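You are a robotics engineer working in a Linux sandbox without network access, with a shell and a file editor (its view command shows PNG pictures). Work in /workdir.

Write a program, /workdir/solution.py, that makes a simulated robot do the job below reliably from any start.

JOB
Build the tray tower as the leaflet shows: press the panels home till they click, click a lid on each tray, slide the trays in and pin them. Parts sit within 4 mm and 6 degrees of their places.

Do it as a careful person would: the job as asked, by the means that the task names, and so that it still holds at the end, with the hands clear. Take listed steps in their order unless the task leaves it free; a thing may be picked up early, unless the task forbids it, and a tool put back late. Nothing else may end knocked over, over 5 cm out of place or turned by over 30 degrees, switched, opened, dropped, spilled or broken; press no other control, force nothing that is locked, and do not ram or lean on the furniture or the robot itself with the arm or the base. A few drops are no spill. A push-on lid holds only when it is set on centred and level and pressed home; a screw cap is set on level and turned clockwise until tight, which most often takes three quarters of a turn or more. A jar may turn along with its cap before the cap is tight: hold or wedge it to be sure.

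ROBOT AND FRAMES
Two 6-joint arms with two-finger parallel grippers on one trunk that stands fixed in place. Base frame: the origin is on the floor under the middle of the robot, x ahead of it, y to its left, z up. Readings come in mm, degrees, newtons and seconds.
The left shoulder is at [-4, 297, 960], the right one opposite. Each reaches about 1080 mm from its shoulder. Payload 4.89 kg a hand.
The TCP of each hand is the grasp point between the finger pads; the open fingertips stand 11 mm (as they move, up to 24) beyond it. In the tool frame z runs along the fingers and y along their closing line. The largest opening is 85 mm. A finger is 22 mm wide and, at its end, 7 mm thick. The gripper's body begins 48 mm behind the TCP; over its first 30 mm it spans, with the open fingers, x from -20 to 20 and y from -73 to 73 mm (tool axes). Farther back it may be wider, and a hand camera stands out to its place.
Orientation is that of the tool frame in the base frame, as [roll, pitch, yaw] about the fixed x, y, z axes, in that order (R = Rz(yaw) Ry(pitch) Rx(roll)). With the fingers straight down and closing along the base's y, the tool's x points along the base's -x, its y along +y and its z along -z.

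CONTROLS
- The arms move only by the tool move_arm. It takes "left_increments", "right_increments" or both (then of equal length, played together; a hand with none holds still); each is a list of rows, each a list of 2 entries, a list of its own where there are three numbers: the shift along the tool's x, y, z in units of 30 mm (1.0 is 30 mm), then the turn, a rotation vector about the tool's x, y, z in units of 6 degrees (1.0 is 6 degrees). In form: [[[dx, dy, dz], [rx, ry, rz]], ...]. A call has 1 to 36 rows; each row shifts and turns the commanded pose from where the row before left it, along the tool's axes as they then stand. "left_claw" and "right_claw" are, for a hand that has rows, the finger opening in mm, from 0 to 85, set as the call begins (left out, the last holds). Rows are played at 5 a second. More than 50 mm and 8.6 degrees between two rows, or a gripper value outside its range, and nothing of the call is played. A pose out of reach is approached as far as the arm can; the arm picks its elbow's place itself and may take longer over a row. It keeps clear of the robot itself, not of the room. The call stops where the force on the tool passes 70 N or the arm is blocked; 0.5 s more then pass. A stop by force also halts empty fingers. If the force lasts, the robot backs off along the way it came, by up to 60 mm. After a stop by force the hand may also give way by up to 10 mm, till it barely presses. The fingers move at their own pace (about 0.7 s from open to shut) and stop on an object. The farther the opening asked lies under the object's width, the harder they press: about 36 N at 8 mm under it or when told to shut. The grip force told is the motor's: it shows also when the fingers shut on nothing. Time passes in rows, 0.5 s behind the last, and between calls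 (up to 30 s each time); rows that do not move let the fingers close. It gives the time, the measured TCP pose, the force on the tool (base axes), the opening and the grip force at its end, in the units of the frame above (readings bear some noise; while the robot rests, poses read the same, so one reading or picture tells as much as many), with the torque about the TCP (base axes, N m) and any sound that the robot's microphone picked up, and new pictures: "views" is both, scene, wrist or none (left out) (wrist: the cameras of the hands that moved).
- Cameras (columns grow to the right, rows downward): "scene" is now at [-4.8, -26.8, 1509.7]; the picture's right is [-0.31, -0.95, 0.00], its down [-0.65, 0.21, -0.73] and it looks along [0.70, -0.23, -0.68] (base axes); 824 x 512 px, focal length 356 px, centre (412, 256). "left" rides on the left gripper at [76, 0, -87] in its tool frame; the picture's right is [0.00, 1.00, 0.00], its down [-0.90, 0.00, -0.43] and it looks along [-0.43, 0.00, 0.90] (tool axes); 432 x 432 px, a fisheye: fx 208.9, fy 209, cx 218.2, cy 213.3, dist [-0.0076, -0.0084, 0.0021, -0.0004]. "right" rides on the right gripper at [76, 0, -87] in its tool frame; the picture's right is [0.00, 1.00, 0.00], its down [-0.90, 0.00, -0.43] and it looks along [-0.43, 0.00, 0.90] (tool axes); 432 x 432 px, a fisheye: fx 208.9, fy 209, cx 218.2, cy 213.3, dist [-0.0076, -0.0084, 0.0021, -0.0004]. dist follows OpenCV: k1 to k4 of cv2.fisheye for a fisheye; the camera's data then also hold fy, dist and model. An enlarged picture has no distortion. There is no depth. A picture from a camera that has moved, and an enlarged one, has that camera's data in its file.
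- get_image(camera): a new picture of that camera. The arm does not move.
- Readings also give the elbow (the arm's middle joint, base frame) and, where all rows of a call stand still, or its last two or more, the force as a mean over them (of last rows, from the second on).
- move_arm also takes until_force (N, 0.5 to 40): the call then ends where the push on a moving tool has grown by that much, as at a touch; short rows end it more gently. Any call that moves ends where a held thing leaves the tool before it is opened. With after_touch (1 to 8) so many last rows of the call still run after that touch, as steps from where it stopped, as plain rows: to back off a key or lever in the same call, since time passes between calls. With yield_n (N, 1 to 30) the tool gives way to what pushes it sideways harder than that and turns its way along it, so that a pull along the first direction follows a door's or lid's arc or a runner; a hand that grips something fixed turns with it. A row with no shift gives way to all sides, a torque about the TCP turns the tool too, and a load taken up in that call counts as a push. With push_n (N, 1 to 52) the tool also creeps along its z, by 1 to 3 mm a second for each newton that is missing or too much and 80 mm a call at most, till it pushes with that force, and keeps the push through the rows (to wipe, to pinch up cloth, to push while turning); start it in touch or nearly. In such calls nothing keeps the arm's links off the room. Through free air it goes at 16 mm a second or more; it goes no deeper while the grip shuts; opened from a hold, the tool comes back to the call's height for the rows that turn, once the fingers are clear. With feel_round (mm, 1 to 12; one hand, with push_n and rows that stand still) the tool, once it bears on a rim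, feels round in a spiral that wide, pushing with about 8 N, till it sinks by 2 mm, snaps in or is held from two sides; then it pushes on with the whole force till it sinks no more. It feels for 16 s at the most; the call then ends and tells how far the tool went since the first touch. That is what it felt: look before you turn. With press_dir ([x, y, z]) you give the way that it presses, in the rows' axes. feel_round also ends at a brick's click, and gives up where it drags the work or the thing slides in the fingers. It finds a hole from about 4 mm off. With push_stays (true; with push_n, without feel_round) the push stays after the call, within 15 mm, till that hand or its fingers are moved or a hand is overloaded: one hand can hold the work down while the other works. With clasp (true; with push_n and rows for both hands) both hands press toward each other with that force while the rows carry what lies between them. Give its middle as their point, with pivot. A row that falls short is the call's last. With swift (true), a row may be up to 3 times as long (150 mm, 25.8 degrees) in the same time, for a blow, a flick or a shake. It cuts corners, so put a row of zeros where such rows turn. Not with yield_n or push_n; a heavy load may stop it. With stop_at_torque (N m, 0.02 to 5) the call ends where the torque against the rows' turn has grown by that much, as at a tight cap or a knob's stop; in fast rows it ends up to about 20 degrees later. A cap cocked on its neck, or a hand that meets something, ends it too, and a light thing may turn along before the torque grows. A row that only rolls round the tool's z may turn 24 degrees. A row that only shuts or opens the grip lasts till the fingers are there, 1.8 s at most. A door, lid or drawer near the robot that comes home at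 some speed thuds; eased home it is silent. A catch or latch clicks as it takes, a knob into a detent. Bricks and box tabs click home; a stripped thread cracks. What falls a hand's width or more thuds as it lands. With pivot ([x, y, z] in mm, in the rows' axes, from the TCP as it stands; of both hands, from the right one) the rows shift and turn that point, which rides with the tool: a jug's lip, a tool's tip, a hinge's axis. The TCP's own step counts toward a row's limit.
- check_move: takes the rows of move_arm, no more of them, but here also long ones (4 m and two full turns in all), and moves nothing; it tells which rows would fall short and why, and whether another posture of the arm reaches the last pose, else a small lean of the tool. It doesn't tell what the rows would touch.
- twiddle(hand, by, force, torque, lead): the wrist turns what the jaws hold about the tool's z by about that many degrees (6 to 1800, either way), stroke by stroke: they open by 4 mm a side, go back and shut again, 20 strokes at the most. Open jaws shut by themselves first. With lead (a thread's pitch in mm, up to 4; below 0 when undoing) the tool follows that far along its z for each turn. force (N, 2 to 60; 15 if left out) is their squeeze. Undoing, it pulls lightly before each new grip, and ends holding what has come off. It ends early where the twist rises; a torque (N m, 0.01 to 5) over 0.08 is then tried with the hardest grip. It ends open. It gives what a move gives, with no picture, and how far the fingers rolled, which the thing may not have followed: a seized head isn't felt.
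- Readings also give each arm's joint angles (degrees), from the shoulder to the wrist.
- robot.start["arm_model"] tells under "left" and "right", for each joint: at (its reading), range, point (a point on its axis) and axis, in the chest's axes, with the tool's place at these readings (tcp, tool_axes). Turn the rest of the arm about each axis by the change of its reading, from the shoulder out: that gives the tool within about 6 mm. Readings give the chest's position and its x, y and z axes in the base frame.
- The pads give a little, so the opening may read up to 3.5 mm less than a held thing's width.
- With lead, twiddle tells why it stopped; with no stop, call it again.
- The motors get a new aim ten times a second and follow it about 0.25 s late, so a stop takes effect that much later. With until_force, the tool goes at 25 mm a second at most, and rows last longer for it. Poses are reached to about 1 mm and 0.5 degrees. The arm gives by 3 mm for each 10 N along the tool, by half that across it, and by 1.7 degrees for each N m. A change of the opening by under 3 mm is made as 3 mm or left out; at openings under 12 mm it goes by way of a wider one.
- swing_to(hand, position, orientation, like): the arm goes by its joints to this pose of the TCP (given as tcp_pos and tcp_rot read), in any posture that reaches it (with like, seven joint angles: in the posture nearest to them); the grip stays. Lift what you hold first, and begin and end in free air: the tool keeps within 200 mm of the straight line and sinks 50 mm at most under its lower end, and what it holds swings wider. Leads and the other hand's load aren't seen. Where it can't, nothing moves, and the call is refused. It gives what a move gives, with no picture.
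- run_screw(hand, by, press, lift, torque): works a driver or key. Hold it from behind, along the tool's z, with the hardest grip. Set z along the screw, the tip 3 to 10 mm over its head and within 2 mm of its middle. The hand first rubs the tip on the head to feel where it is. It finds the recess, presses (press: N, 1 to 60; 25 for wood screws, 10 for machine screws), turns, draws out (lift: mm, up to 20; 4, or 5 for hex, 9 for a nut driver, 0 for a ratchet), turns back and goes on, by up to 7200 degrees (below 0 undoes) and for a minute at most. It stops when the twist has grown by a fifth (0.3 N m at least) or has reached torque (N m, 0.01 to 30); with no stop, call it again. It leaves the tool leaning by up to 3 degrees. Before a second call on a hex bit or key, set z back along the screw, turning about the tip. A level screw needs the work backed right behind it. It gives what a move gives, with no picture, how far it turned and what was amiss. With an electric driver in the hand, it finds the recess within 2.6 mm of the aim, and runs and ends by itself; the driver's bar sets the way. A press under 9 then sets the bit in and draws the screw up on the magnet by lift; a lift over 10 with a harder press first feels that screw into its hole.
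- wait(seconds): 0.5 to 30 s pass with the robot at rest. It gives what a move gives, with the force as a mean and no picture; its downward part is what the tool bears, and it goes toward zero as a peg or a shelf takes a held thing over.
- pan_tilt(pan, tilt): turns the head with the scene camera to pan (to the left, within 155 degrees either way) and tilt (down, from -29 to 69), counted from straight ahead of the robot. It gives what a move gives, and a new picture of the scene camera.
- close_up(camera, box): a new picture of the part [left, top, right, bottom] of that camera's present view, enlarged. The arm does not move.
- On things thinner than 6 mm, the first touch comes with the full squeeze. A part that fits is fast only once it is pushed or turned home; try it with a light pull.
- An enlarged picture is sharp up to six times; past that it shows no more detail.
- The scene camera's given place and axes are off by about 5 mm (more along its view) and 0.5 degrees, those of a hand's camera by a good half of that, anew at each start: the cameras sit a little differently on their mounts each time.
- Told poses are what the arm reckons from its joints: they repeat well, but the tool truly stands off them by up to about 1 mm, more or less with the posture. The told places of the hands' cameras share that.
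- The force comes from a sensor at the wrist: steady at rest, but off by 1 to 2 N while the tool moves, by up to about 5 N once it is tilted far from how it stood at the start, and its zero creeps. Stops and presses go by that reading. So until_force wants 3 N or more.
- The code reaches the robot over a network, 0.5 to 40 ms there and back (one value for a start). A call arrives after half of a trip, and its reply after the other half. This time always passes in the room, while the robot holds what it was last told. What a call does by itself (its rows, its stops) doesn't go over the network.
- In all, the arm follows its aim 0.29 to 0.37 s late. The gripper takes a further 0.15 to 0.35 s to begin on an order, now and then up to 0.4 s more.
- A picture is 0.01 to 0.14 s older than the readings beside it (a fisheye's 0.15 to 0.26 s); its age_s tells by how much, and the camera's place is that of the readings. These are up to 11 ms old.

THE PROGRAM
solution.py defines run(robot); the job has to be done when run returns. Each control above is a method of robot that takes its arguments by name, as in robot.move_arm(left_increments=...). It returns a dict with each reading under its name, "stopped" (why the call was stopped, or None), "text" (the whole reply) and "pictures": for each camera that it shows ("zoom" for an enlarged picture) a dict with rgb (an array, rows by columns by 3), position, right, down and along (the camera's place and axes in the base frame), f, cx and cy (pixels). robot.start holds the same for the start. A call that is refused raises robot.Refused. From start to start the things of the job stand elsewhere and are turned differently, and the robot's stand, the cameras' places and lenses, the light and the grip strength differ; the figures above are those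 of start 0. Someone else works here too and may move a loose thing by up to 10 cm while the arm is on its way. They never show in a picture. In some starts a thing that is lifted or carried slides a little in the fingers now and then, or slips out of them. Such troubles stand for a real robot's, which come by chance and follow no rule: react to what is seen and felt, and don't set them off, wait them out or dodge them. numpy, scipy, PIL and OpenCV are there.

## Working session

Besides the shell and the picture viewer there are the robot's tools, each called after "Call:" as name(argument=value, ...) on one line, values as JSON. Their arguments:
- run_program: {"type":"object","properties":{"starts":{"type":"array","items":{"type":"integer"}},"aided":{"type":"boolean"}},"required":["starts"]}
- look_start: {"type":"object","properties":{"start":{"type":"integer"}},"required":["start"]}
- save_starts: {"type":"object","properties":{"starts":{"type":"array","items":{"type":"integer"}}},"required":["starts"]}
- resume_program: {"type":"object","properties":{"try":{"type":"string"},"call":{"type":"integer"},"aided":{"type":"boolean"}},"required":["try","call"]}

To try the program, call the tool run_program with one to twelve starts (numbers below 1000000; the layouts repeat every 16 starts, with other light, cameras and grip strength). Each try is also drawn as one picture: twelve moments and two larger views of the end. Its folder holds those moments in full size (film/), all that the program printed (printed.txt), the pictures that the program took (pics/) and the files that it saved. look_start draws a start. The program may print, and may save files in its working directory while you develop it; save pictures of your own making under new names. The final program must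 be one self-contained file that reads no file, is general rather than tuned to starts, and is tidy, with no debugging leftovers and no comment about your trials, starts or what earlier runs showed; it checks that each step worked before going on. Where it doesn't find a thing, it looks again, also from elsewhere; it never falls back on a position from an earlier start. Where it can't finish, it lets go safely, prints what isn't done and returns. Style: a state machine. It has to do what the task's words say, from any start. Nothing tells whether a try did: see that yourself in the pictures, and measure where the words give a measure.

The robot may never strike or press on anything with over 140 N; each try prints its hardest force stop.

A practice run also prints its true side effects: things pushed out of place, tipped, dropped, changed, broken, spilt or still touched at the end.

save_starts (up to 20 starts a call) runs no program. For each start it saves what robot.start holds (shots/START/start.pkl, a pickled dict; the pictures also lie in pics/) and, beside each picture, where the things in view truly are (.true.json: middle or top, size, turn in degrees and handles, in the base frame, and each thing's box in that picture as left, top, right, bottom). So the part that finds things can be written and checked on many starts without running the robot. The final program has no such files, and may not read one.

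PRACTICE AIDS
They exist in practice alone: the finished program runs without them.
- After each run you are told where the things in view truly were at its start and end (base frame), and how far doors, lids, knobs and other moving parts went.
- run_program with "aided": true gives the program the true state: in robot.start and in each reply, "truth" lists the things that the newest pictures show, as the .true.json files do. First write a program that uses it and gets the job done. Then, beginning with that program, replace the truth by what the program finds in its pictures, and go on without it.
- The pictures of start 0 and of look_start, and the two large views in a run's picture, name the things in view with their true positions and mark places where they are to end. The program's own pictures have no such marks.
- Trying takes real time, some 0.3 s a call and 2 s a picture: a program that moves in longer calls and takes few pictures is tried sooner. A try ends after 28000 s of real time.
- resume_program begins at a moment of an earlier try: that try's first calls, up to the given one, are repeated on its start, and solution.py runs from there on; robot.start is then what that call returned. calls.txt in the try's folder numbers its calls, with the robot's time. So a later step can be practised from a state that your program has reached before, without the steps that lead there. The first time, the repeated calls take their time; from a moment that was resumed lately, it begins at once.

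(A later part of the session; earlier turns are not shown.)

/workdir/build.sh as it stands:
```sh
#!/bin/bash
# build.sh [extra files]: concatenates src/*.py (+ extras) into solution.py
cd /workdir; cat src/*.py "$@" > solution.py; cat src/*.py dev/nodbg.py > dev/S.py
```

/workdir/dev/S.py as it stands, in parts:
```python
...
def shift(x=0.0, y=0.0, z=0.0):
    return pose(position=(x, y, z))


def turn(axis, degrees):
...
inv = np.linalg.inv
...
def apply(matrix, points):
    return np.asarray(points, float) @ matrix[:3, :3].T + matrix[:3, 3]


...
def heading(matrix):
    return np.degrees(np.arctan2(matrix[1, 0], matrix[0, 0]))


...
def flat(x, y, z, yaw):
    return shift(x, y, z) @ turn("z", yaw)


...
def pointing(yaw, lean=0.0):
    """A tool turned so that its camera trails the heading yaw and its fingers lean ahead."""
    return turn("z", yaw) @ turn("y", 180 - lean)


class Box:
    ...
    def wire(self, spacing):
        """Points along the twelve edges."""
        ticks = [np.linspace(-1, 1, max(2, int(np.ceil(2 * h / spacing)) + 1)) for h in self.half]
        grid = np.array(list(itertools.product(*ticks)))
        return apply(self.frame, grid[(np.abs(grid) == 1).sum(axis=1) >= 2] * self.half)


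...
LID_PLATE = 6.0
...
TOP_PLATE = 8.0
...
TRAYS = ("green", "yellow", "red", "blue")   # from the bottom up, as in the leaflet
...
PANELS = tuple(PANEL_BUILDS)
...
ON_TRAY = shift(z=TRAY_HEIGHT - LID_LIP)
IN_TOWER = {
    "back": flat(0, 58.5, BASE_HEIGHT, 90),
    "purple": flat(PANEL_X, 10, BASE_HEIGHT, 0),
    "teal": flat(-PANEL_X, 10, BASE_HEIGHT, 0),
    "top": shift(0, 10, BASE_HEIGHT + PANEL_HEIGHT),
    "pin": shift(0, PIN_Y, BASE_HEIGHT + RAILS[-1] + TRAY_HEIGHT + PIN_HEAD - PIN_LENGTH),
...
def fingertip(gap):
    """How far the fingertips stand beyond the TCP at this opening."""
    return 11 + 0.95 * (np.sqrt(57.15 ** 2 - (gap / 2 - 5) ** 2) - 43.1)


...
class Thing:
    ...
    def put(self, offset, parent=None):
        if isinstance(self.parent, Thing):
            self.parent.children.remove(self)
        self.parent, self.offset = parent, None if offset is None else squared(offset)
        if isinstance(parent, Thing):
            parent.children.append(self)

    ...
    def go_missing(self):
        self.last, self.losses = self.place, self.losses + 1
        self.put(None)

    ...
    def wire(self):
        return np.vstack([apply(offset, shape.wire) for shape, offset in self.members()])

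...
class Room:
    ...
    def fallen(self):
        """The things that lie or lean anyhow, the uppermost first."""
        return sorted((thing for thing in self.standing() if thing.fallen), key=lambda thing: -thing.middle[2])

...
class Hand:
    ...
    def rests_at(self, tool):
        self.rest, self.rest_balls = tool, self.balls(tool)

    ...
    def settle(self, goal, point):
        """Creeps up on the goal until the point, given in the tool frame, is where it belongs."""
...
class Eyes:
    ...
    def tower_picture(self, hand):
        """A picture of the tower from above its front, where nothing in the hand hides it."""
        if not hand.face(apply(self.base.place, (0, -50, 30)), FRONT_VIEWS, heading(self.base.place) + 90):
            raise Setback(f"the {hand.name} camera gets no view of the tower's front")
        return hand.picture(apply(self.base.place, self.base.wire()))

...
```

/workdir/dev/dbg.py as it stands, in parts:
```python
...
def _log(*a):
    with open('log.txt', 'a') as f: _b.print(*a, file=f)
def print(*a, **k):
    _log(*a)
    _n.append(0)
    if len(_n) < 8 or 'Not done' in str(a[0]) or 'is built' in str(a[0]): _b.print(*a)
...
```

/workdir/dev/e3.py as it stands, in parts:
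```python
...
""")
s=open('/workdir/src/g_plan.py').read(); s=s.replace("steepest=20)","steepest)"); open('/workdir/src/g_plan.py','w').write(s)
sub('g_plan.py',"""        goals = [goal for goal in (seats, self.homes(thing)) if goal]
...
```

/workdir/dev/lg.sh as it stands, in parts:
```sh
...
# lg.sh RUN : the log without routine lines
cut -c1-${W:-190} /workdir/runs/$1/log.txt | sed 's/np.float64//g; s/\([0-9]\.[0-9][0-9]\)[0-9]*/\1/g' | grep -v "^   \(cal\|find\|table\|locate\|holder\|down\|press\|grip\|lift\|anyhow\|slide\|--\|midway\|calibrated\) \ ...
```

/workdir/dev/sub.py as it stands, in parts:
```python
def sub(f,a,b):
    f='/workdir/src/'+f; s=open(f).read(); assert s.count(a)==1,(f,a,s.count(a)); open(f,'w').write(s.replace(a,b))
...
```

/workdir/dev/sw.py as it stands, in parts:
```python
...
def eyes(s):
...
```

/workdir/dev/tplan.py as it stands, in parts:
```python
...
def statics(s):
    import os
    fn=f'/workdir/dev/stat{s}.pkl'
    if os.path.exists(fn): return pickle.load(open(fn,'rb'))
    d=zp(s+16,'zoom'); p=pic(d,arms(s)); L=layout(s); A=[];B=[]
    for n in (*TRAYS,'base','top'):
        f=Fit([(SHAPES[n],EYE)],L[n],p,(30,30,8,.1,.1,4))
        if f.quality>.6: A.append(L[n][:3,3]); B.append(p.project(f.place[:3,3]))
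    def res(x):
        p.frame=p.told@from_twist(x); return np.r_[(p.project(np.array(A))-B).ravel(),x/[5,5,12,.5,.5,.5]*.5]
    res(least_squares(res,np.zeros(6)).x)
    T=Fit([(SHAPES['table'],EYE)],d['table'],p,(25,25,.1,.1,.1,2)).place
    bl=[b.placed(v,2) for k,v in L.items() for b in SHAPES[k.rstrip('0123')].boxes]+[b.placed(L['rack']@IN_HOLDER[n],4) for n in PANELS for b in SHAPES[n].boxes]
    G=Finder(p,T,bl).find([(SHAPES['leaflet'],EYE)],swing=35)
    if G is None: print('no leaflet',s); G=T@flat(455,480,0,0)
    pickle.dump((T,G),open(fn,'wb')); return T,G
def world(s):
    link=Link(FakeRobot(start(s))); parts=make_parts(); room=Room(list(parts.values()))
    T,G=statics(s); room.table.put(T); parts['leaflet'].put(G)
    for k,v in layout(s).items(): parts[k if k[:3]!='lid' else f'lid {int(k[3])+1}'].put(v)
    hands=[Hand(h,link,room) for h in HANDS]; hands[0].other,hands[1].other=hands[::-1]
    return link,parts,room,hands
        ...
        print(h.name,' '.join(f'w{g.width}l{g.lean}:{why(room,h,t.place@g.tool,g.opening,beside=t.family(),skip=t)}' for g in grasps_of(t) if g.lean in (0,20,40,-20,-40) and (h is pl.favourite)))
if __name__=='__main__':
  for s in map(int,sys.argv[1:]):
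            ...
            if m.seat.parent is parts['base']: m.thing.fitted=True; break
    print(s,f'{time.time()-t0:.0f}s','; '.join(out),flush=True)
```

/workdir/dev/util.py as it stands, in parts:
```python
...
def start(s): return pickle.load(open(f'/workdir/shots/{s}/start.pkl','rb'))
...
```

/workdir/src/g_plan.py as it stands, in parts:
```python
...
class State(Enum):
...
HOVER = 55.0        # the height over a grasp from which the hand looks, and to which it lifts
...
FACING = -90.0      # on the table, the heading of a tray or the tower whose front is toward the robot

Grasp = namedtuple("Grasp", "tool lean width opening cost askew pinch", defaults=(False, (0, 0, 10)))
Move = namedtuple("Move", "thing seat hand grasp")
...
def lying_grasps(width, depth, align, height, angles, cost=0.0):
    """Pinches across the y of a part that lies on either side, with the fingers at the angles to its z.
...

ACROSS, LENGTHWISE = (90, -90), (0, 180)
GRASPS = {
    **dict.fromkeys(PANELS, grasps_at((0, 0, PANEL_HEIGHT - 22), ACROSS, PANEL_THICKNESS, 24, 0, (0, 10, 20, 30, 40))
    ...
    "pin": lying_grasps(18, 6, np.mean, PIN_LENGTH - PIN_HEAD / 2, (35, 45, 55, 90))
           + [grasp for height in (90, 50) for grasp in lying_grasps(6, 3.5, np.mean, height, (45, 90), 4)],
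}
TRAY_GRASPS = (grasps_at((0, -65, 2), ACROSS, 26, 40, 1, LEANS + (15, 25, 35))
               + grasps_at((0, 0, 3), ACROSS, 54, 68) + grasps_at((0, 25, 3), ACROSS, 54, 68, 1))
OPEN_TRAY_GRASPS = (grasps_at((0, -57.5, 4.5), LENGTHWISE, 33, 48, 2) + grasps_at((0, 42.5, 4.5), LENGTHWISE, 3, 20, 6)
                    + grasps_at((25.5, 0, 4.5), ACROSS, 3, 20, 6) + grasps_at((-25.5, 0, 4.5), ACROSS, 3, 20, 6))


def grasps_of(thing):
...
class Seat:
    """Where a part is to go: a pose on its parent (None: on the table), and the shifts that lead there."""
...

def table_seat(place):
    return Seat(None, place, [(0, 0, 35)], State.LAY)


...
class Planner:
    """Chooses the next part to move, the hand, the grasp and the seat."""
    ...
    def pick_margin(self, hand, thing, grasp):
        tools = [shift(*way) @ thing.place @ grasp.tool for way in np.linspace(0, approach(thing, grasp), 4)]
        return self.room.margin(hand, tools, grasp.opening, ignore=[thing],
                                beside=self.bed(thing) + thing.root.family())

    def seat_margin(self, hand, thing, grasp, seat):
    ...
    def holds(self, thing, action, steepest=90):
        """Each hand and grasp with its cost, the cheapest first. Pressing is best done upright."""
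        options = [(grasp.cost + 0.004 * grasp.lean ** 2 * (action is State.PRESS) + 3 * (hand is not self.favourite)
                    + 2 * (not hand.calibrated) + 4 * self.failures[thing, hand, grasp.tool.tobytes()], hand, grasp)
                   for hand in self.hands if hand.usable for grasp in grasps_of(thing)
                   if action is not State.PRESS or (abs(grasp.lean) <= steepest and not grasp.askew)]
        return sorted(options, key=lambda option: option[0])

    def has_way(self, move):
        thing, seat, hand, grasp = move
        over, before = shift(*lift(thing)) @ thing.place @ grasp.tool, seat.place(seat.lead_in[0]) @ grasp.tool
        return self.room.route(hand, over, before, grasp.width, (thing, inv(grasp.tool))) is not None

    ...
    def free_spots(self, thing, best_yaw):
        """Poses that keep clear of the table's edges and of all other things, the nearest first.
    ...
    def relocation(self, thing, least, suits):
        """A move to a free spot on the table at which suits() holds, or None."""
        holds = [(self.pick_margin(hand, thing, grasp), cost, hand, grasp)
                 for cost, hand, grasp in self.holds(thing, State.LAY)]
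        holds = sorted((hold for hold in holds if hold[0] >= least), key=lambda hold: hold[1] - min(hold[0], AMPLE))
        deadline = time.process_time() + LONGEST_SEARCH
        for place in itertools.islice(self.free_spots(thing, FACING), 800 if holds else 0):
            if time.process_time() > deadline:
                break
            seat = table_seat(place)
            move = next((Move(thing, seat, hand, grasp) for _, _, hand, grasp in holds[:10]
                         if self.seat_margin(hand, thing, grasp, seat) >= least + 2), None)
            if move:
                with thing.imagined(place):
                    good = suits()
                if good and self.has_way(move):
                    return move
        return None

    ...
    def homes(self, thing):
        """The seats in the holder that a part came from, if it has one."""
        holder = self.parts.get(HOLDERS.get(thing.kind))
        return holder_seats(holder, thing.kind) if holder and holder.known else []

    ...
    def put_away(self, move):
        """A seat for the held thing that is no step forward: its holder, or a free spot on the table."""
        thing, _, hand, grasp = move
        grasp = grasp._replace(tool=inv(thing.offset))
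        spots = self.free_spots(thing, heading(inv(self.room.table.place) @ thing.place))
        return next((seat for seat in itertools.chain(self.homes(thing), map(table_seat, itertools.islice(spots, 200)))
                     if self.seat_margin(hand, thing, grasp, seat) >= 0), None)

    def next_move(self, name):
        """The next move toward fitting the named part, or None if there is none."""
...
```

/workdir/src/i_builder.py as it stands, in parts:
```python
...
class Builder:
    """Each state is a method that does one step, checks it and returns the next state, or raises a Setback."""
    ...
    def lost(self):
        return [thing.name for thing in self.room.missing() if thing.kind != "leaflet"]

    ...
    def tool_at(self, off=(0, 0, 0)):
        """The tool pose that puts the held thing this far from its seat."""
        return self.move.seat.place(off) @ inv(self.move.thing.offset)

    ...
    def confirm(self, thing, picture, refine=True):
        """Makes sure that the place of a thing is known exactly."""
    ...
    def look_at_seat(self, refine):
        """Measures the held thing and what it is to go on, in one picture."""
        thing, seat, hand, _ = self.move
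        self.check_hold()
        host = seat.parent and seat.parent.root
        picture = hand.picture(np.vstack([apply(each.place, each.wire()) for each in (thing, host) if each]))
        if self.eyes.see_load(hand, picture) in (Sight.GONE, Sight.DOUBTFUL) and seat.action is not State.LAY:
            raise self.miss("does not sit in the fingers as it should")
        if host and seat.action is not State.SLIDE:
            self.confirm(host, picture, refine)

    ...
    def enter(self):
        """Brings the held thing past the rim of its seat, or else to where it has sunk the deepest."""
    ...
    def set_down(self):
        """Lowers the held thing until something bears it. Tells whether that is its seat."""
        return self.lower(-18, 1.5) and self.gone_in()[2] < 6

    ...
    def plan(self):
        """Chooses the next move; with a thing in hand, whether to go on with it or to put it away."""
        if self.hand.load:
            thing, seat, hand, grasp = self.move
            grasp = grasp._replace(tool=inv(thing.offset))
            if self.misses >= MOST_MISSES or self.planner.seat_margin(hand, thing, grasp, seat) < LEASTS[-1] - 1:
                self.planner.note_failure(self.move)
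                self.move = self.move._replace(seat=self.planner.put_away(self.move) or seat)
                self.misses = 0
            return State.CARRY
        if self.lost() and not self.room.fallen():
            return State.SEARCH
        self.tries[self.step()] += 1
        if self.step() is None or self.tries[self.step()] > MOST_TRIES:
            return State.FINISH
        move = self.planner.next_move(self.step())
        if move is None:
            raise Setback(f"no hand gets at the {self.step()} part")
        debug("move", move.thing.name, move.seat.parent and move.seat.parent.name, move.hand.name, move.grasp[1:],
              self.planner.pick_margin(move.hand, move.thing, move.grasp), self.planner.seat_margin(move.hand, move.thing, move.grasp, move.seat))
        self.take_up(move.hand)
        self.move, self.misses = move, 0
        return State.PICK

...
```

View /workdir/m0.png

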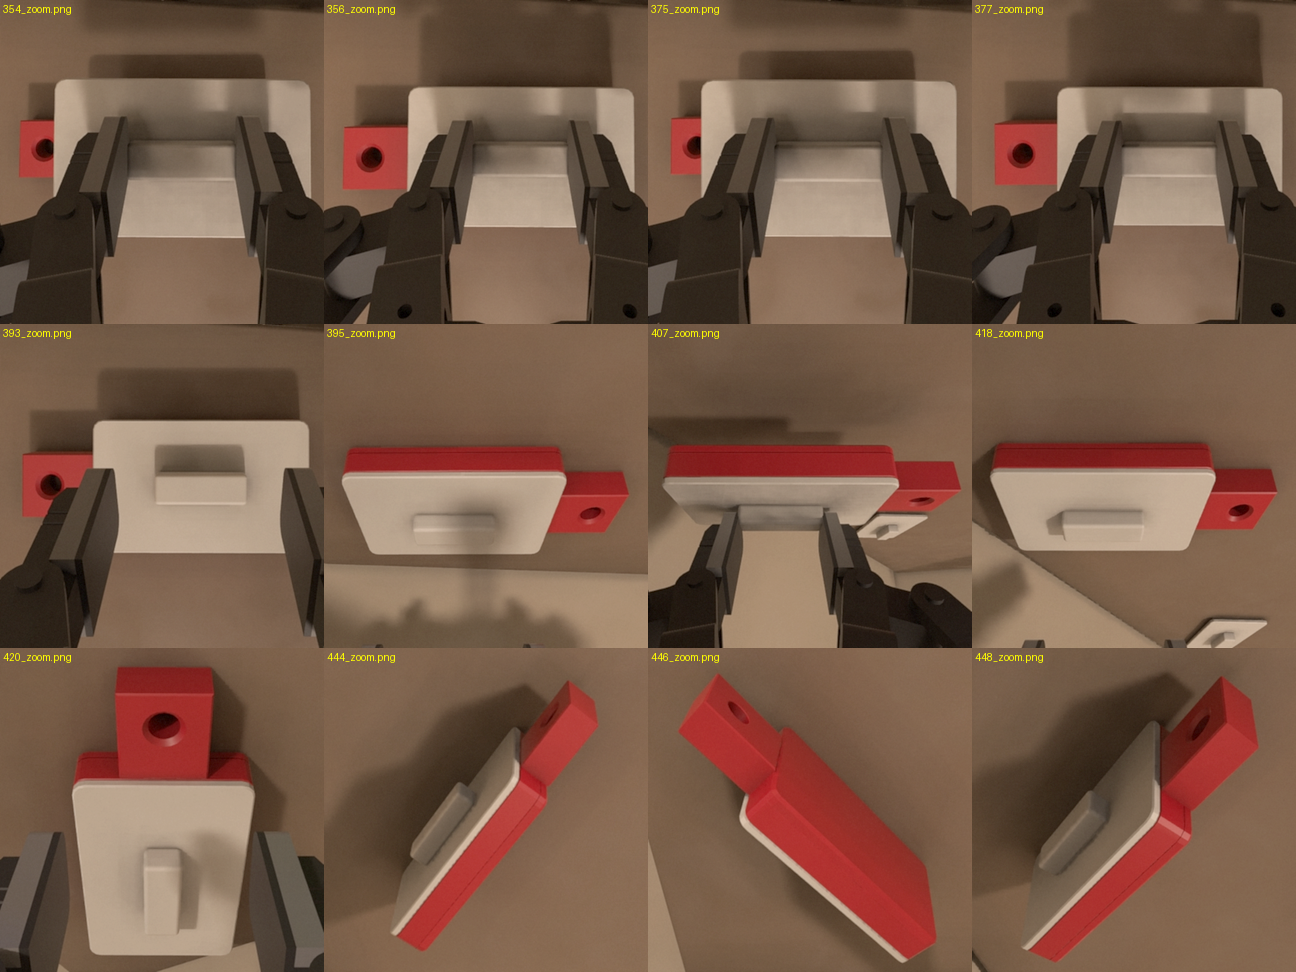

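```bash
cd /workdir && cp -r src src_ctx10 && ./build.sh dev/dbg.py && python3 -c "import ast;ast.parse(open('solution.py').read())" && cat src/c_vision.py
```

```text
# ---------------------------------------------------------------- pictures and edge fitting

class Picture:
    """One picture with its camera, and the boxes and balls of the robot that block its view."""

    def __init__(self, data, correction=EYE, boxes=(), balls=None):
        self.rgb = np.asarray(data["rgb"], np.float32)
        axes = np.array([data["right"], data["down"], data["along"]], float).T
        self.told = pose(Rotation.from_matrix(axes).as_matrix(), data["position"])
        self.frame = self.told @ correction
        self.focal = np.array([data["f"], data.get("fy", data["f"])])
        self.middle = np.array([data["cx"], data["cy"]]) - 0.5
        self.bend = data["dist"] if data.get("model") == "fisheye" else None
        self.boxes = list(boxes)
        self.balls = np.zeros((0, 4)) if balls is None else balls

    @property
    def eye(self):
        return self.frame[:3, 3]

    def project(self, points):
        local = (np.asarray(points, float) - self.eye) @ self.frame[:3, :3]
        if self.bend is None:
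            return self.middle + self.focal * local[..., :2] / np.maximum(local[..., 2:], 1e-3)
        off = np.maximum(np.hypot(local[..., 0], local[..., 1]), 1e-9)
        angle = np.arctan2(off, local[..., 2])
        angle = angle * (1 + sum(k * angle ** (2 * i + 2) for i, k in enumerate(self.bend)))
        return self.middle + self.focal * local[..., :2] * (angle / off)[..., None]

    def inside(self, pixels, border=2):
        size = np.array(self.rgb.shape[1::-1])
        within = np.all((pixels >= border) & (pixels <= size - 1 - border), axis=-1)
        if self.bend is not None:
            within &= np.linalg.norm(pixels - self.middle, axis=-1) < 1.1 * self.focal[0]
        return within

    def hidden(self, points, boxes=()):
        covered = Boxes(itertools.chain(self.boxes, boxes)).crossed(points, self.eye)
        ways = unit(points - self.eye)
        for ball in self.balls:
            to_ball = ball[:3] - self.eye
            along = ways @ to_ball
            covered |= (along > 0) & (to_ball @ to_ball - along ** 2 < ball[3] ** 2)
        return covered

    def sample(self, pixels):
        pixels = np.clip(pixels, -10, 5000).astype(np.float32)
        return cv2.remap(self.rgb, pixels[..., 0], pixels[..., 1], cv2.INTER_LINEAR, borderMode=cv2.BORDER_REPLICATE)

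    def scale(self, point):
        """Pixels per mm at a point."""
        across = unit(np.cross(point - self.eye, self.frame[:3, 1]))
        return np.linalg.norm(self.project(point + across) - self.project(point))


class Trace:
    """How strong an edge the picture shows across each visible edge point of a placed shape.

    joined are the boxes of the shapes that move with it; blockers are all others.
    """

    def __init__(self, shape, place, picture, joined, blockers, reach, frame):
        points = apply(place, shape.points)
        to_eye = unit(picture.eye - points)
        tangents, face_a, face_b = (ways @ place[:3, :3].T for ways in (shape.tangents, shape.face_a, shape.face_b))
        across = unit(np.cross(tangents, to_eye))
        bulge = shape.bulge[:, None]
        points = points + bulge * across
        face_a = np.where(bulge != 0, unit(bulge * across + to_eye), face_a)
        face_b = np.where(bulge != 0, unit(bulge * across - to_eye), face_b)
        sees_a, sees_b = dot(face_a, to_eye) > 0, dot(face_b, to_eye) > 0
        pixels = picture.project(points)
        across *= np.sign(dot(across, face_a + face_b))[:, None]
        own = Boxes(box.placed(place) for box in shape.boxes)
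        beside = points + 0.8 * across
        outline = (sees_a ^ sees_b) & ~own.crossed(beside - 300 * to_eye, beside + 300 * to_eye)
        keep = np.where(shape.outline_only, outline, sees_a | sees_b) & picture.inside(pixels, 4)
        keep &= ~own.crossed(points + 0.05 * across + 3 * to_eye, picture.eye)
        keep[keep] = ~picture.hidden((points + 0.5 * to_eye)[keep], joined + blockers)
        self.outline = outline[keep]
        self.silhouette = self.outline & ~Boxes(joined).crossed(beside[keep], (beside - 300 * to_eye)[keep])
        self.reach, self.count = reach, int(keep.sum())
        if not self.count:
            return
        points, pixels = points[keep], pixels[keep]
        along = unit(picture.project(points + tangents[keep]) - pixels)
        normal = along[:, ::-1] * (1, -1)
        normal *= -np.sign(dot(picture.project(points + across[keep]) - pixels, normal))[:, None]
        self.pixels, self.normal = pixels, normal
        self.slopes = np.stack([dot(picture.project(apply(frame @ from_twist(0.01 * step) @ inv(frame), points))
                                    - pixels, normal) / 0.01 for step in np.eye(6)], axis=1)
        steps = np.arange(-reach - 2, reach + 3)
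        line = pixels[:, None] + steps[None, :, None] * normal[:, None]
        colours = sum(picture.sample(line + side * along[:, None]) for side in (-1.5, -0.5, 0.5, 1.5)) / 4
        self.change = colours[:, 2:] - colours[:, :-2]
        level = cv2.blur(colours, (9, 1), borderType=cv2.BORDER_REPLICATE)[:, 1:-1]
        contrast = self.change / ((level + level.mean(axis=-1, keepdims=True)) / 2 + 10)
        tinted = (contrast @ shape.tints[keep].transpose(0, 2, 1)).max(axis=-1)
        self.strength = np.where(self.outline[:, None], np.maximum(tinted, 0), np.abs(contrast.mean(axis=-1)))

    def votes(self, twists, slack):
        """The mean edge strength that each of the small moves would meet."""
        strength = np.minimum(self.strength / 0.35, 1).astype(np.float32)
        strength = cv2.GaussianBlur(cv2.dilate(strength, np.ones((1, 2 * slack + 1))), (0, 1), 0.5 * slack + 0.5)
        rows = np.arange(self.count)[::max(1, self.count // 150)]
        offsets = np.rint(twists @ self.slopes[rows].T).astype(int) + self.reach + 1
        return strength[rows, np.clip(offsets, 0, strength.shape[1] - 1)].mean(axis=1)

    def offsets(self):
        """For each point, the pixels to its edge and how clear that edge is."""
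        inner = self.strength[:, 1:-1]
        peaks = (inner >= self.strength[:, :-2]) & (inner >= self.strength[:, 2:])
        steps = np.arange(-self.reach, self.reach + 1)
        best = np.argmax(inner * peaks / (1 + (steps / (0.7 * self.reach)) ** 2), axis=1)
        rows = np.arange(self.count)
        clear = inner[rows, best] * peaks[rows, best]
        near = self.change[rows[:, None], best[:, None] + np.arange(3)]
        before, middle, after = dot(near, unit(near[:, 1])[:, None]).T
        fine = np.clip(0.5 * (after - before) / np.maximum(2 * middle - before - after, 1e-3), -1, 1)
        return steps[best] + fine, np.clip((clear - 0.04) / 0.1, 0, 1)


class Fit:
    """Moves a shape, or several joined ones, until its edges lie on those in a picture.

    The moves are shifts along and turns about the axes of frame. play gives for each of the six how far it
    may be off; the whole play is searched first. quality is the share of the silhouette that is then found,
    agreement the share of all edges, and telling that of the edges which a shift along x or z would move.
    spread tells how exact each of the six values is.
    """

    def __init__(self, members, place, picture, play, blockers=(), frame=None, more_pictures=()):
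        self.members, self.place, self.blockers = members, place, list(blockers)
        self.pictures = [picture, *more_pictures]
        self.play = np.array(play, float)
        self.mount = EYE if frame is None else inv(place) @ frame
        exactness = 0.8 if more_pictures else 0.4   # how true a shape is; views from several sides differ a little
        self.grain = np.clip(exactness * picture.scale(place[:3, 3]), 1, 6)
        self.quality, self.agreement, self.telling, self.count, self.silhouette = 0.0, 0.0, 0.0, 0, 0
        self.spread = np.full(6, np.inf)
        for share in (1, 0.25):
            if self.search(share * self.play) < 3 * self.grain:
                break
        self.refine()

    @property
    def match(self):
        return (self.quality + self.agreement) / 2

    def traces(self, reach):
        boxes = [[box.placed(self.place @ offset) for box in shape.boxes] for shape, offset in self.members]
        found = [Trace(shape, self.place @ offset, picture, sum(boxes[:i] + boxes[i + 1:], []), self.blockers,
                       reach, self.place @ self.mount)
                 for picture in self.pictures for i, (shape, offset) in enumerate(self.members)]
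        return [trace for trace in found if trace.count]

    def move(self, twist):
        self.place = self.place @ self.mount @ from_twist(twist) @ inv(self.mount)

    def search(self, play):
        """Takes the best of a grid of moves. Returns the grid's step in pixels."""
        traces = self.traces(1)
        if not traces:
            return 0.0
        sweep = np.percentile(np.abs(np.vstack([trace.slopes for trace in traces])), 90, axis=0) * play
        wide = np.argsort(-sweep)[:4]
        step = max(1.5, sweep[wide].max() / 10)
        ticks = [np.linspace(-1, 1, 2 * min(int(sweep[i] / step), 2 if i == wide[3] else 10) + 1) * play[i]
                 if i in wide and sweep[i] > step else [0.0] for i in range(6)]
        twists = np.stack(np.meshgrid(*ticks), axis=-1).reshape(-1, 6)
        traces = self.traces(int(min(120, 1.5 * sweep[wide].max() + 4)))
        votes = sum(trace.count * trace.votes(twists, int(step / 2)) for trace in traces)
        votes *= 1 - 0.03 * np.sum((twists / play) ** 2, axis=1)
        self.move(twists[np.argmax(votes)])
        return step

    def refine(self):
        start = self.place
        for reach in (5, 3, 2, 2):
            traces = self.traces(round(reach * self.grain))
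            self.count = sum(trace.count for trace in traces)
            if self.count < 8:
                return
            offsets, clear = np.hstack([trace.offsets() for trace in traces])
            offsets, slopes = offsets / self.grain, np.vstack([trace.slopes for trace in traces]) / self.grain
            moved = to_twist(inv(start @ self.mount) @ self.place @ self.mount)
            twist = np.zeros(6)
            for width in (1.0, 0.5, 0.3, 0.25, 0.25):
                weights = clear / (1 + ((offsets - slopes @ twist) / (width * reach)) ** 2) ** 2
                normal = slopes.T @ (slopes * weights[:, None]) + np.diag(self.play ** -2)
                twist = np.linalg.solve(normal, slopes.T @ (weights * offsets) - moved / self.play ** 2)
            self.move(twist)
        good = (np.abs(offsets - slopes @ twist) < 1.2) & (clear > 0.5)
        silhouette = np.hstack([trace.silhouette for trace in traces])
        self.silhouette = int(silhouette.sum())
        self.quality = good[silhouette].sum() / max(self.silhouette, 1)
        self.agreement = good.mean()
        weights = slopes[:, 0] ** 2 + slopes[:, 2] ** 2
        self.telling = good @ weights / weights.sum()
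        self.spread = np.sqrt(np.diag(np.linalg.inv(normal)))
```

Call:
run_program(starts=[68,56], aided=true)

```text
start 68: the program ran to its end; ended at 757 s after 492 calls; force stops 0; side effects: none; picture: runs/027_start68/film.png
truly, at the start (base frame, mm): tower base middle [748.0, -193.0, 749.0], turned -82.0 degrees; green drill tray middle [667.0, -485.0, 747.0], turned -90.0 degrees; yellow drill tray middle [580.0, -274.0, 747.0], turned 76.0 degrees; red drill tray middle [595.0, -568.0, 747.0], turned 94.0 degrees; blue drill tray middle [616.0, -405.0, 747.0], turned -98.0 degrees; locking pin middle [656.0, 82.0, 815.0], turned -71.0 degrees; teal tower side middle [805.0, 99.0, 822.0], turned -79.0 degrees; tower back middle [820.0, 18.0, 822.0], turned -79.0 degrees; purple tower side middle [835.0, -63.0, 822.0], turned -79.0 degrees; tower top middle [654.0, -47.0, 754.0], turned 111.0 degrees; tray lid middle [864.0, -476.0, 747.0], turned -92.0 degrees; tray lid middle [742.0, -313.0, 747.0], turned -87.0 degrees; tray lid middle [818.0, -567.0, 747.0], turned -124.0 degrees; tray lid middle [889.0, -401.0, 747.0], turned -86.0 degrees; pin block middle [656.0, 82.0, 762.0], turned -71.0 degrees; panel rack middle [820.0, 18.0, 749.0], turned -79.0 degrees
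truly, at the end (base frame, mm): tower base middle [754.0, -193.0, 749.0], turned -82.0 degrees; green drill tray middle [751.0, -195.0, 769.0], turned -82.0 degrees; yellow drill tray middle [751.0, -194.0, 801.0], turned -82.0 degrees; red drill tray middle [751.0, -194.0, 833.0], turned -82.0 degrees; blue drill tray middle [751.0, -195.0, 865.0], turned -82.0 degrees; locking pin middle [704.0, -202.0, 818.0], turned -82.0 degrees; teal tower side middle [761.0, -164.0, 822.0], turned -83.0 degrees; tower back middle [812.0, -186.0, 822.0], turned -82.0 degrees; purple tower side middle [768.0, -220.0, 822.0], turned -82.0 degrees; tower top middle [769.0, -191.0, 904.0], turned -82.0 degrees; tray lid middle [765.0, -192.0, 845.0], turned 98.0 degrees; tray lid middle [766.0, -193.0, 781.0], turned 98.0 degrees; tray lid middle [765.0, -193.0, 877.0], turned -83.0 degrees; tray lid middle [766.0, -192.0, 813.0], turned -82.0 degrees
carry: the right hand was stopped on its way: stopped in row 6 (right hand): the held thing left the tool; the commanded pose is now the measured one
check: the yellow tray stands out of the tower
The tray tower is built and pinned.

start 56: the program ran to its end; ended at 844 s after 538 calls; force stops 0; side effects: none; picture: runs/027_start56/film.png
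truly, at the start (base frame, mm): tower base middle [823.0, -122.0, 749.0], turned 87.0 degrees; green drill tray middle [656.0, -431.0, 747.0], turned -89.0 degrees; yellow drill tray middle [618.0, -249.0, 747.0], turned 74.0 degrees; red drill tray middle [649.0, -530.0, 747.0], turned 61.0 degrees; blue drill tray middle [638.0, -354.0, 747.0], turned -90.0 degrees; locking pin middle [613.0, 84.0, 815.0], turned -88.0 degrees; teal tower side middle [835.0, 154.0, 822.0], turned -90.0 degrees; tower back middle [836.0, 71.0, 822.0], turned -90.0 degrees; purple tower side middle [836.0, -11.0, 822.0], turned -90.0 degrees; tower top middle [629.0, -83.0, 754.0], turned -165.0 degrees; tray lid middle [914.0, -418.0, 747.0], turned -96.0 degrees; tray lid middle [801.0, -250.0, 747.0], turned -80.0 degrees; tray lid middle [976.0, -521.0, 747.0], turned -30.0 degrees; tray lid middle [795.0, -360.0, 747.0], turned -68.0 degrees; pin block middle [613.0, 84.0, 762.0], turned -88.0 degrees; panel rack middle [836.0, 71.0, 749.0], turned -90.0 degrees
truly, at the end (base frame, mm): tower base middle [827.0, -122.0, 749.0], turned -90.0 degrees; green drill tray middle [823.0, -122.0, 769.0], turned -91.0 degrees; yellow drill tray middle [822.0, -123.0, 801.0], turned -91.0 degrees; red drill tray middle [822.0, -121.0, 833.0], turned -90.0 degrees; blue drill tray middle [821.0, -122.0, 865.0], turned -91.0 degrees; locking pin middle [773.0, -121.0, 818.0], turned 90.0 degrees; teal tower side middle [837.0, -94.0, 822.0], turned -90.0 degrees; tower back middle [885.0, -123.0, 822.0], turned -90.0 degrees; purple tower side middle [837.0, -151.0, 822.0], turned -90.0 degrees; tower top middle [841.0, -122.0, 904.0], turned -90.0 degrees; tray lid middle [837.0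, -122.0, 845.0], turned 90.0 degrees; tray lid middle [837.0, -123.0, 813.0], turned -91.0 degrees; tray lid middle [836.0, -122.0, 877.0], turned -91.0 degrees; tray lid middle [838.0, -123.0, 781.0], turned -91.0 degrees
carry: the right hand was stopped on its way: stopped in row 21 (right hand): the held thing left the tool; the commanded pose is now the measured one
The tray tower is built and pinned.
```

```bash
cd /workdir && python3 dev/final.py >/dev/null; grep -n "home\|^   move" runs/027_start68/log.txt | sed 's/np.float64//g; s/\([0-9]\.[0-9][0-9]\)[0-9]*/\1/g' | cut -c1-150; grep -n -B28 -A12 "stands out" runs/027_start68/log.txt | cut -c1-170
```

```text
51:   move back base right (10, 6.0, 24, 1.0, False, (0, 0, 10)) 24.39 30.00 
72:   home [ 0.05  1.41 -1.13] [-0.4  2.4 12.4] 
77:   move purple base right (0, 6.0, 24, 0.0, False, (0, 0, 10)) 30.00 30.00 
97:   home [ 0.11  0.23 -0.3 ] [ 0.7 -1.1 13.4] 
102:   move teal base right (10, 6.0, 24, 1.0, False, (0, 0, 10)) 21.63 30.00 
120:   home [-0.33  0.39 -0.44] [-1.5 -1.1  7.1] 
125:   move top base right (0, 44, 61, 2.0, False, (0, 0, 10)) 25.77 30.00 
147:   move top base right (0, 44, 61, 2.0, False, (0, 0, 10)) 30.00 30.00 
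165:   home [-0.36 -0.32 -0.21] [-4.4 -0.8 19.6] 
170:   move lid 1 green right (10, 36, 53, 3.0, False, (0, 0, 10)) 30.00 17.18 
189:   home [ 0.31  0.23 -0.98] [-5.6  2.2 27.5] 
194:   move green base right (40, 26, 40, 5.0, False, (0, 0, 10)) 10.76 17.62 
214:   move lid 2 yellow right (0, 12, 29, 0.0, False, (0, 0, 10)) 12.09 20.00 
231:   home [-0.13 -0.74  0.44] [-4.4 -0.6 17.9] 
236:   move yellow base right (15, 26, 40, 2.5, False, (0, 0, 10)) 7.86 16.00 
270:   move yellow base right (15, 26, 40, 2.5, False, (0, 0, 10)) 28.00 16.00 
291:   move lid 3 red right (30, 36, 53, 5.0, False, (0, 0, 10)) 30.00 24.00 
309:   home [-0.49 -0.94  1.5 ] [-3.  -1.1 24.4] 
314:   move red None right (30, 36, 53, 6.0, False, (0, 0, 10)) 24.00 21.91 
331:   move red base right (40, 26, 40, 5.0, False, (0, 0, 10)) 6.93 24.00 
352:   move lid 4 None right (40, 36, 53, 6.0, False, (0, 0, 10)) 24.31 30.00 
369:   move lid 4 blue right (20, 36, 53, 4.0, False, (0, 0, 10)) 19.03 24.00 
386:   home [-0.53  0.42  1.37] [-5.  -0.2 17.6] 
391:   move blue base right (10, 26, 40, 2.0, False, (0, 0, 10)) 22.96 20.00 
412:   move pin base right (0, 18, 38, 0.0, False, (0, 0, 10)) 30.00 16.00 
227-   press [-0.11 -0.28  2.65] [0.3 0.2 0.2] 12.20 
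228-   press [-0.08 -0.8   1.74] [ 0.1 -0.2  4.3] 12.20 
229-   press [-0.2  -0.79  1.24] [-0.1 -1.3 11.6] 12.20 
230-     * move_arm None ['heard: snap']
231-   home [-0.13 -0.74  0.44] [-4.4 -0.6 17.9] 
232-   -- RELEASE 377.40 
233-   -- CHECK 381.90 
234-   locate yellow [-1.69 -0.26  0.07  0.07] 1.00 0.94 112 [0.06 0.07 0.09] #49.0
235-   -- PLAN 381.90 
236-   move yellow base right (15, 26, 40, 2.5, False, (0, 0, 10)) 7.86 16.00 
237-   -- PICK 381.90 
238-   locate yellow [ 0.08 -0.03 -0.01  0.02] 0.99 0.97 113 [0.06 0.22 0.07] #51.0
239-   grip 25.90 [0.2 0.9 0.3] 
240-   lift 25.90 [ 0.6  0.4 -1.3] 
241-   -- CARRY 391.90 
242-   locate base [-0.   -0.18  1.2   0.01] 1.00 0.89 151 [0.07 0.09 0.08] #52.0
243-   load yellow firm [-1.21 -0.51  0.72 -0.06  1.75  0.07] 0.81 0.81 0.85 55 TRUE-prior [-0.2 -0.4  1.7] -fit [ 0.   0.2 -0.4] tilt 2 2.00 #53.0
244-   load yellow firm [-0.13 -0.   -0.19 -0.01  0.05  0.01] 0.95 0.95 0.96 53 TRUE-prior [ 0.7  0.6 -0.3] -fit [ 0.8  0.6 -0.2] tilt 1 0.30 #54.0
245-   -- SLIDE 408.20 
246-   slide [ -0.64 -79.23   7.44] [ 0.93 -0.63 -1.3 ] None 
247-   slide [  0.95 -63.6    1.95] [ 1.45 -0.5  -1.3 ] None 
248-   midway base [ 0.36  0.78 -0.62  0.02  0.   -0.02] 0.93 113 19.84 0.73 56 #55.0
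249-   slide [-0.65  2.    2.21] [ 1.26 -0.37 -0.7 ] None 
250-   down [-0.67  2.08  2.49] [-1.7 -0.6  5.5] 
251-   -- RELEASE 417.80 
252-   -- CHECK 421.80 
253-   locate base [-0.27  0.34 -0.64 -0.01] 1.00 0.82 171 [0.06 0.09 0.07] #56.0
254-   tray yellow [-0.71 -4.34 -0.    0.   -0.03 -0.3 ] 0.91 0.73 98 [0.51 0.19 0.47] #56.1
255:check: the yellow tray stands out of the tower
256-   
257-   -- RECOVER 423.60 
258-   -- SEARCH 425.10 
259-   holder pin 0.97 0.97 68 [-0.11  0.44  0.51 -0.04  0.   -0.  ] #57.0
260-   locate rack [ 0.79  0.32  0.78 -0.09] 1.00 1.00 97 [0.47 0.34 0.18] #57.1
261-   locate block [ 0.51  0.58 -0.1  -0.26] 0.87 0.91 93 [0.34 1.31 1.19] #57.2
262-   locate red [ 0.2  -0.94  0.72  0.89] 0.96 0.97 50 [2.17 0.71 1.81] #57.3
263-   locate blue [ 0.43  1.45 -0.26 -0.29] 1.00 1.00 127 [0.69 0.35 0.41] #57.4
264-   locate leaflet [ 0.6  -1.64 -1.84 -0.11] 1.00 1.00 30 [1.06 1.14 0.35] #57.5
265-   locate base [ 0.7  -0.    0.65 -0.25] 0.97 0.87 172 [0.19 0.16 0.16] #57.6
266-   locate lid 3 [ 0.72  1.09 -0.4  -0.13] 1.00 1.00 102 [1.02 0.71 0.82] #57.7
267-   locate lid 4 [-0.87  1.5  -0.69  0.36] 1.00 0.95 102 [0.98 1.24 0.91] #57.8
```

```bash
cd /workdir && cat dev/sub.py && cat > /tmp/e1.py <<'EOF'
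import sys; sys.path.insert(0,'/workdir/dev')
from sub import sub
G='/workdir/src/g_plan.py'; B='/workdir/src/i_builder.py'
sub(G,'''Grasp = namedtuple("Grasp", "tool lean width opening cost askew pinch", defaults=(False, (0, 0, 10)))''',
'''Grasp = namedtuple("Grasp", "tool lean width opening cost askew pinch tipped", defaults=(False, (0, 0, 10), None))''')
sub(G,'''ACROSS, LENGTHWISE = (90, -90), (0, 180)
''','''def tipping_grasp(yaw, far, tilt, tips, width, cost):
    """A grasp of an overturned part that cannot lay it flat, but can stand it on its far edge at the tilt.

    The far edge and the pose of the fingertips are given in the part's frame, turned by the yaw.
    """
    side = turn("z", yaw)
    return Grasp(side @ tips @ shift(z=-fingertip(width)), 90, width, width + 15, cost,
                 tipped=side @ shift(x=far) @ turn("y", tilt) @ shift(x=-far) @ inv(side))


def rim_grasps(yaw, near, far, thickness, across=0.0):
    """Pinches through the thickness of a part's near rim."""
    return [tipping_grasp(yaw, far, tilt, shift(near + 14, across, thickness / 2) @ turn("z", skew) @ turn("y", 90)
                          @ turn("z", roll), thickness, 6 + abs(skew) / 15 + tilt / 15)
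            for tilt, skew, roll in itertools.product((45, 60), (0, 25, -25), (90, -90))]


def under_grasps(yaw, along, far, width):
    """Pinches across a part that lies upside down, with the fingers slanting toward its far end."""
    return [tipping_grasp(yaw, far, min(70, 120 - lean), shift(along, 0, 12 - 11 * np.sin(np.radians(lean)))
                          @ turn("y", lean), width, 10) for lean in (45, 55, 65)]


ACROSS, LENGTHWISE = (90, -90), (0, 180)
''')
sub(G,'''           + [grasp for height in (90, 50) for grasp in lying_grasps(6, 3.5, np.mean, height, (45, 90), 4)],
''','''           + [grasp for height in (90, 50) for grasp in lying_grasps(6, 3.5, np.mean, height, (45, 90), 4)],
    "top": [grasp for yaw, near, far in ((0, -42, 42), (180, -42, 42), (90, -45, 54), (-90, -54, 45))
            for grasp in rim_grasps(yaw, near, far, TOP_PLATE)],
    "lid": [grasp for yaw in LENGTHWISE for grasp in rim_grasps(yaw, -27, 27, LID_PLATE)]
           + [grasp for yaw in ACROSS for grasp in under_grasps(yaw, -20, 44, 54)],
    **dict.fromkeys(TRAYS, rim_grasps(0, -27, 27, 15, -10) + rim_grasps(180, -27, 27, 15, 10)
                    + under_grasps(90, -56, 44, 26) + under_grasps(90, -20, 44, 54) + under_grasps(-90, -20, 74, 54)),
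''')
sub(G,'''def table_seat(place):
    return Seat(None, place, [(0, 0, 35)], State.LAY)
''','''def table_seat(place, grasp):
    if grasp.tipped is None:
        return Seat(None, place, [(0, 0, 35)], State.LAY)
    place = place @ grasp.tipped
    return Seat(None, place, [(0, 0, 35)], State.LAY, -HOVER * (place @ grasp.tool)[:3, 2])
''')
sub(G,'''                   if action is not State.PRESS or (abs(grasp.lean) <= steepest and not grasp.askew)]''',
'''                   if action is State.LAY or grasp.tipped is None
                   if action is not State.PRESS or (abs(grasp.lean) <= steepest and not grasp.askew)]''')
sub(G,'''            seat = table_seat(place)
            move = next((Move(thing, seat, hand, grasp) for _, _, hand, grasp in holds[:10]
                         if self.seat_margin(hand, thing, grasp, seat) >= least + 2), None)
''','''            moves = (Move(thing, table_seat(place, grasp), hand, grasp) for _, _, hand, grasp in holds[:10])
            move = next((move for move in moves
                         if self.seat_margin(move.hand, thing, move.grasp, move.seat) >= least + 2), None)
''')
sub(G,'''        return next((seat for seat in itertools.chain(self.homes(thing), map(table_seat, itertools.islice(spots, 200)))
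                     if self.seat_margin(hand, thing, grasp, seat) >= 0), None)
''','''        seats = itertools.chain(self.homes(thing), (table_seat(spot, grasp) for spot in itertools.islice(spots, 200)))
        return next((seat for seat in seats if self.seat_margin(hand, thing, grasp, seat) >= 0), None)
''')
sub(B,'''        thing, seat, hand, _ = self.move
        self.retreat = self.tool_at(seat.lead_in[0])
        if seat.parent:
            self.enter()
        else:
            hand.settle(self.tool_at((0, 0, 20)), thing.offset[:3, 3])
        if not self.set_down():
''','''        thing, seat, hand, grasp = self.move
        self.retreat = self.tool_at(seat.lead_in[0])
        if seat.parent:
            self.enter()
        else:
            hand.settle(self.tool_at((0, 0, 20)), thing.offset[:3, 3])
        if not self.set_down() and grasp.tipped is None:
''')
sub(B,'''        thing, seat, hand, _ = self.move
        if seat.action is State.SLIDE:
            picture = self.eyes.tower_picture(hand)
            self.confirm(thing.root, picture)
''','''        thing, seat, hand, grasp = self.move
        if grasp.tipped is not None:   # it has toppled from its edge and has to be found anew
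            thing.go_missing()
            return State.RECOVER
        if seat.action is State.SLIDE:
            picture = self.eyes.tower_picture(hand)
            self.confirm(thing.root, picture)
''')
EOF
python3 /tmp/e1.py
cat > dev/toss.py <<'EOF'


# dev: overturns flat parts on purpose, then lets the program right them
STEPS = ("green",)
MOST_TRIES = 14
def _tip(yaw, far, tilt, thing):
    side = turn("z", yaw); T = side @ shift(x=far) @ turn("y", tilt) @ shift(x=-far) @ inv(side)
    return shift(z=-apply(T, thing.wire())[:, 2].min()) @ T
class Tosser(Builder):
    def plan(self):
        if self.hand.load or self.lost() or self.room.fallen() or not self.parts['green'].children:
            return Builder.plan(self)
        if self.last: _log('RIGHTED', self.last, self.link.reading['clock'])
        if not self.todo:
            return State.FINISH
        self.tries.clear()
        name, how = self.last = self.todo.pop(0)
        thing = self.parts[name]
        tips = {'edge': [_tip(y, 27, 88, thing) for y in (0, 180)],
                'over': [_tip(y, 44, 100, thing) for y in (90, -90)],
                'side': [_tip(y, 27, 104, thing) for y in (0, 180)]}[how]
        holds = [(h, g._replace(tipped=T)) for _, h, g in self.planner.holds(thing, State.LAY) for T in tips
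                 if h is self.hand and not g.askew and (T @ g.tool)[2, 2] < -0.4 and self.planner.pick_margin(h, thing, g) > 2]
        spots = list(itertools.islice(self.planner.free_spots(thing, FACING), 1500))
        for i in self.rng.permutation(len(spots))[:300]:
            for h, g in holds:
                seat = table_seat(shift(z=12 * (how != 'edge')) @ spots[i], g)
                m = Move(thing, seat, h, g)
                if self.planner.seat_margin(h, thing, g, seat) > 2 and self.planner.has_way(m):
                    _log('TOSS', name, how); self.move, self.misses = m, 0
                    return State.PICK
        _log('NOTOSS', name, how, len(holds)); self.last = None
        return State.PLAN
def run(robot):
    b = Tosser(robot); b.last = None
    b.rng = np.random.default_rng(int(robot.start['pictures']['scene']['rgb'].sum()) % 100000)
    b.todo = list(TOSSES)
    b.run()
TOSSES = [('green', 'edge'), ('green', 'over'), ('green', 'side'), ('top', 'side')]
EOF
./build.sh dev/dbg.py dev/toss.py && cd dev && cat > ttip.py <<'EOF'
exec(open('tplan.py').read().split("if __name__")[0])
rng=np.random.default_rng(1)
ATT={'edge':turn('y',90),'edge2':turn('y',-90),'over':turn('y',180),'overT':turn('y',158),'overH':turn('x',-11)@turn('y',180)}
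for s in map(int,sys.argv[1:]):
    link,parts,room,hands=world(s); T=room.table.place
    for h,out,off,z in ((hands[0],380,55 if heading(T)>20 else 30,1200),(hands[1],380,8,1200)):
        P=flat(h.foot[0],h.foot[1],z,heading(T)+off)@shift(x=out); y=apply(inv(T),P[:3,3])[1]; P=T@shift(y=max(0,230-y))@inv(T)@P
        h.rests_at(shift(*P[:3,3])@pointing(heading(T))); h.aim=h.rest
    pl=Planner(room,parts,hands); pl.favourite=min(hands,key=lambda h:np.linalg.norm(h.foot-apply(T,(200,330,0)))); pl.favourite.calibrated=True; out=[]
    for n in PANELS+('top',): parts[n].put(IN_TOWER[n],parts['base']); parts[n].fitted=True
    for i,n in enumerate(TRAYS):
        t=parts[n]; parts[f'lid {i+1}'].put(ON_TRAY,t); home=t.place
        for k,A in ATT.items():
            P=home@turn('z',rng.uniform(-180,180))@A; P=shift(z=740-apply(P,t.wire())[:,2].min())@P
            t.put(P); t.fallen=True; t0=time.time(); m=pl.next_move(n)
            out.append(f"{n[0]}.{k}:"+('NONE' if m is None else ('tip' if m.grasp.tipped is not None else 'dir' if m.thing is t else 'clr'))+f"{time.time()-t0:.0f}")
        t.fallen=False; t.put(IN_TOWER[n],parts['base']); t.fitted=True
    print(s,' '.join(out),flush=True)
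EOF
nproc; for s in 0 1 4 7; do python3 ttip.py $s & done; wait
```

```text
def sub(f,a,b):
    f='/workdir/src/'+f; s=open(f).read(); assert s.count(a)==1,(f,a,s.count(a)); open(f,'w').write(s.replace(a,b))
def between(f,a,b,new):
    f='/workdir/src/'+f; s=open(f).read(); i=s.index(a); j=s.index(b,i); open(f,'w').write(s[:i]+new+s[j:])
2
4 g.edge:NONE0 g.edge2:NONE0 g.over:NONE0 g.overT:NONE0 g.overH:NONE0 y.edge:NONE41 y.edge2:NONE31 y.over:NONE0 y.overT:NONE0 y.overH:NONE0 r.edge:NONE0 r.edge2:NONE0 r.over:NONE0 r.overT:NONE0 r.overH:NONE0 b.edge:NONE0 b.edge2:NONE0 b.over:NONE0 b.overT:NONE0 b.overH:NONE0Traceback (most recent call last):
  File "/tmp/e1.py", line 4, in <module>
    sub(G,'''Grasp = namedtuple("Grasp", "tool lean width opening cost askew pinch", defaults=(False, (0, 0, 10)))''',
    ~~~^^^^^^^^^^^^^^^^^^^^^^^^^^^^^^^^^^^^^^^^^^^^^^^^^^^^^^^^^^^^^^^^^^^^^^^^^^^^^^^^^^^^^^^^^^^^^^^^^^^^^^^^^^^^^^^
    '''Grasp = namedtuple("Grasp", "tool lean width opening cost askew pinch tipped", defaults=(False, (0, 0, 10), None))''')
    ^^^^^^^^^^^^^^^^^^^^^^^^^^^^^^^^^^^^^^^^^^^^^^^^^^^^^^^^^^^^^^^^^^^^^^^^^^^^^^^^^^^^^^^^^^^^^^^^^^^^^^^^^^^^^^^^^^^^^^^^^
  File "/workdir/dev/sub.py", line 2, in sub
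    f='/workdir/src/'+f; s=open(f).read(); assert s.count(a)==1,(f,a,s.count(a)); open(f,'w').write(s.replace(a,b))
                           ~~~~^^^
FileNotFoundError: [Errno 2] No such file or directory: '/workdir/src//workdir/src/g_plan.py'
Traceback (most recent call last):
  File "/workdir/dev/ttip.py", line 16, in <module>
    out.append(f"{n[0]}.{k}:"+('NONE' if m is None else ('tip' if m.grasp.tipped is not None else 'dir' if m.thing is t else 'clr'))+f"{time.time()-t0:.0f}")
                                                                  ^^^^^^^^^^^^^^
AttributeError: 'Grasp' object has no attribute 'tipped'
Traceback (most recent call last):
  File "/workdir/dev/ttip.py", line 16, in <module>
    out.append(f"{n[0]}.{k}:"+('NONE' if m is None else ('tip' if m.grasp.tipped is not None else 'dir' if m.thing is t else 'clr'))+f"{time.time()-t0:.0f}")
                                                                  ^^^^^^^^^^^^^^
AttributeError: 'Grasp' object has no attribute 'tipped'
Traceback (most recent call last):
  File "/workdir/dev/ttip.py", line 16, in <module>
    out.append(f"{n[0]}.{k}:"+('NONE' if m is None else ('tip' if m.grasp.tipped is not None else 'dir' if m.thing is t else 'clr'))+f"{time.time()-t0:.0f}")
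                                                                  ^^^^^^^^^^^^^^
AttributeError: 'Grasp' object has no attribute 'tipped'
```

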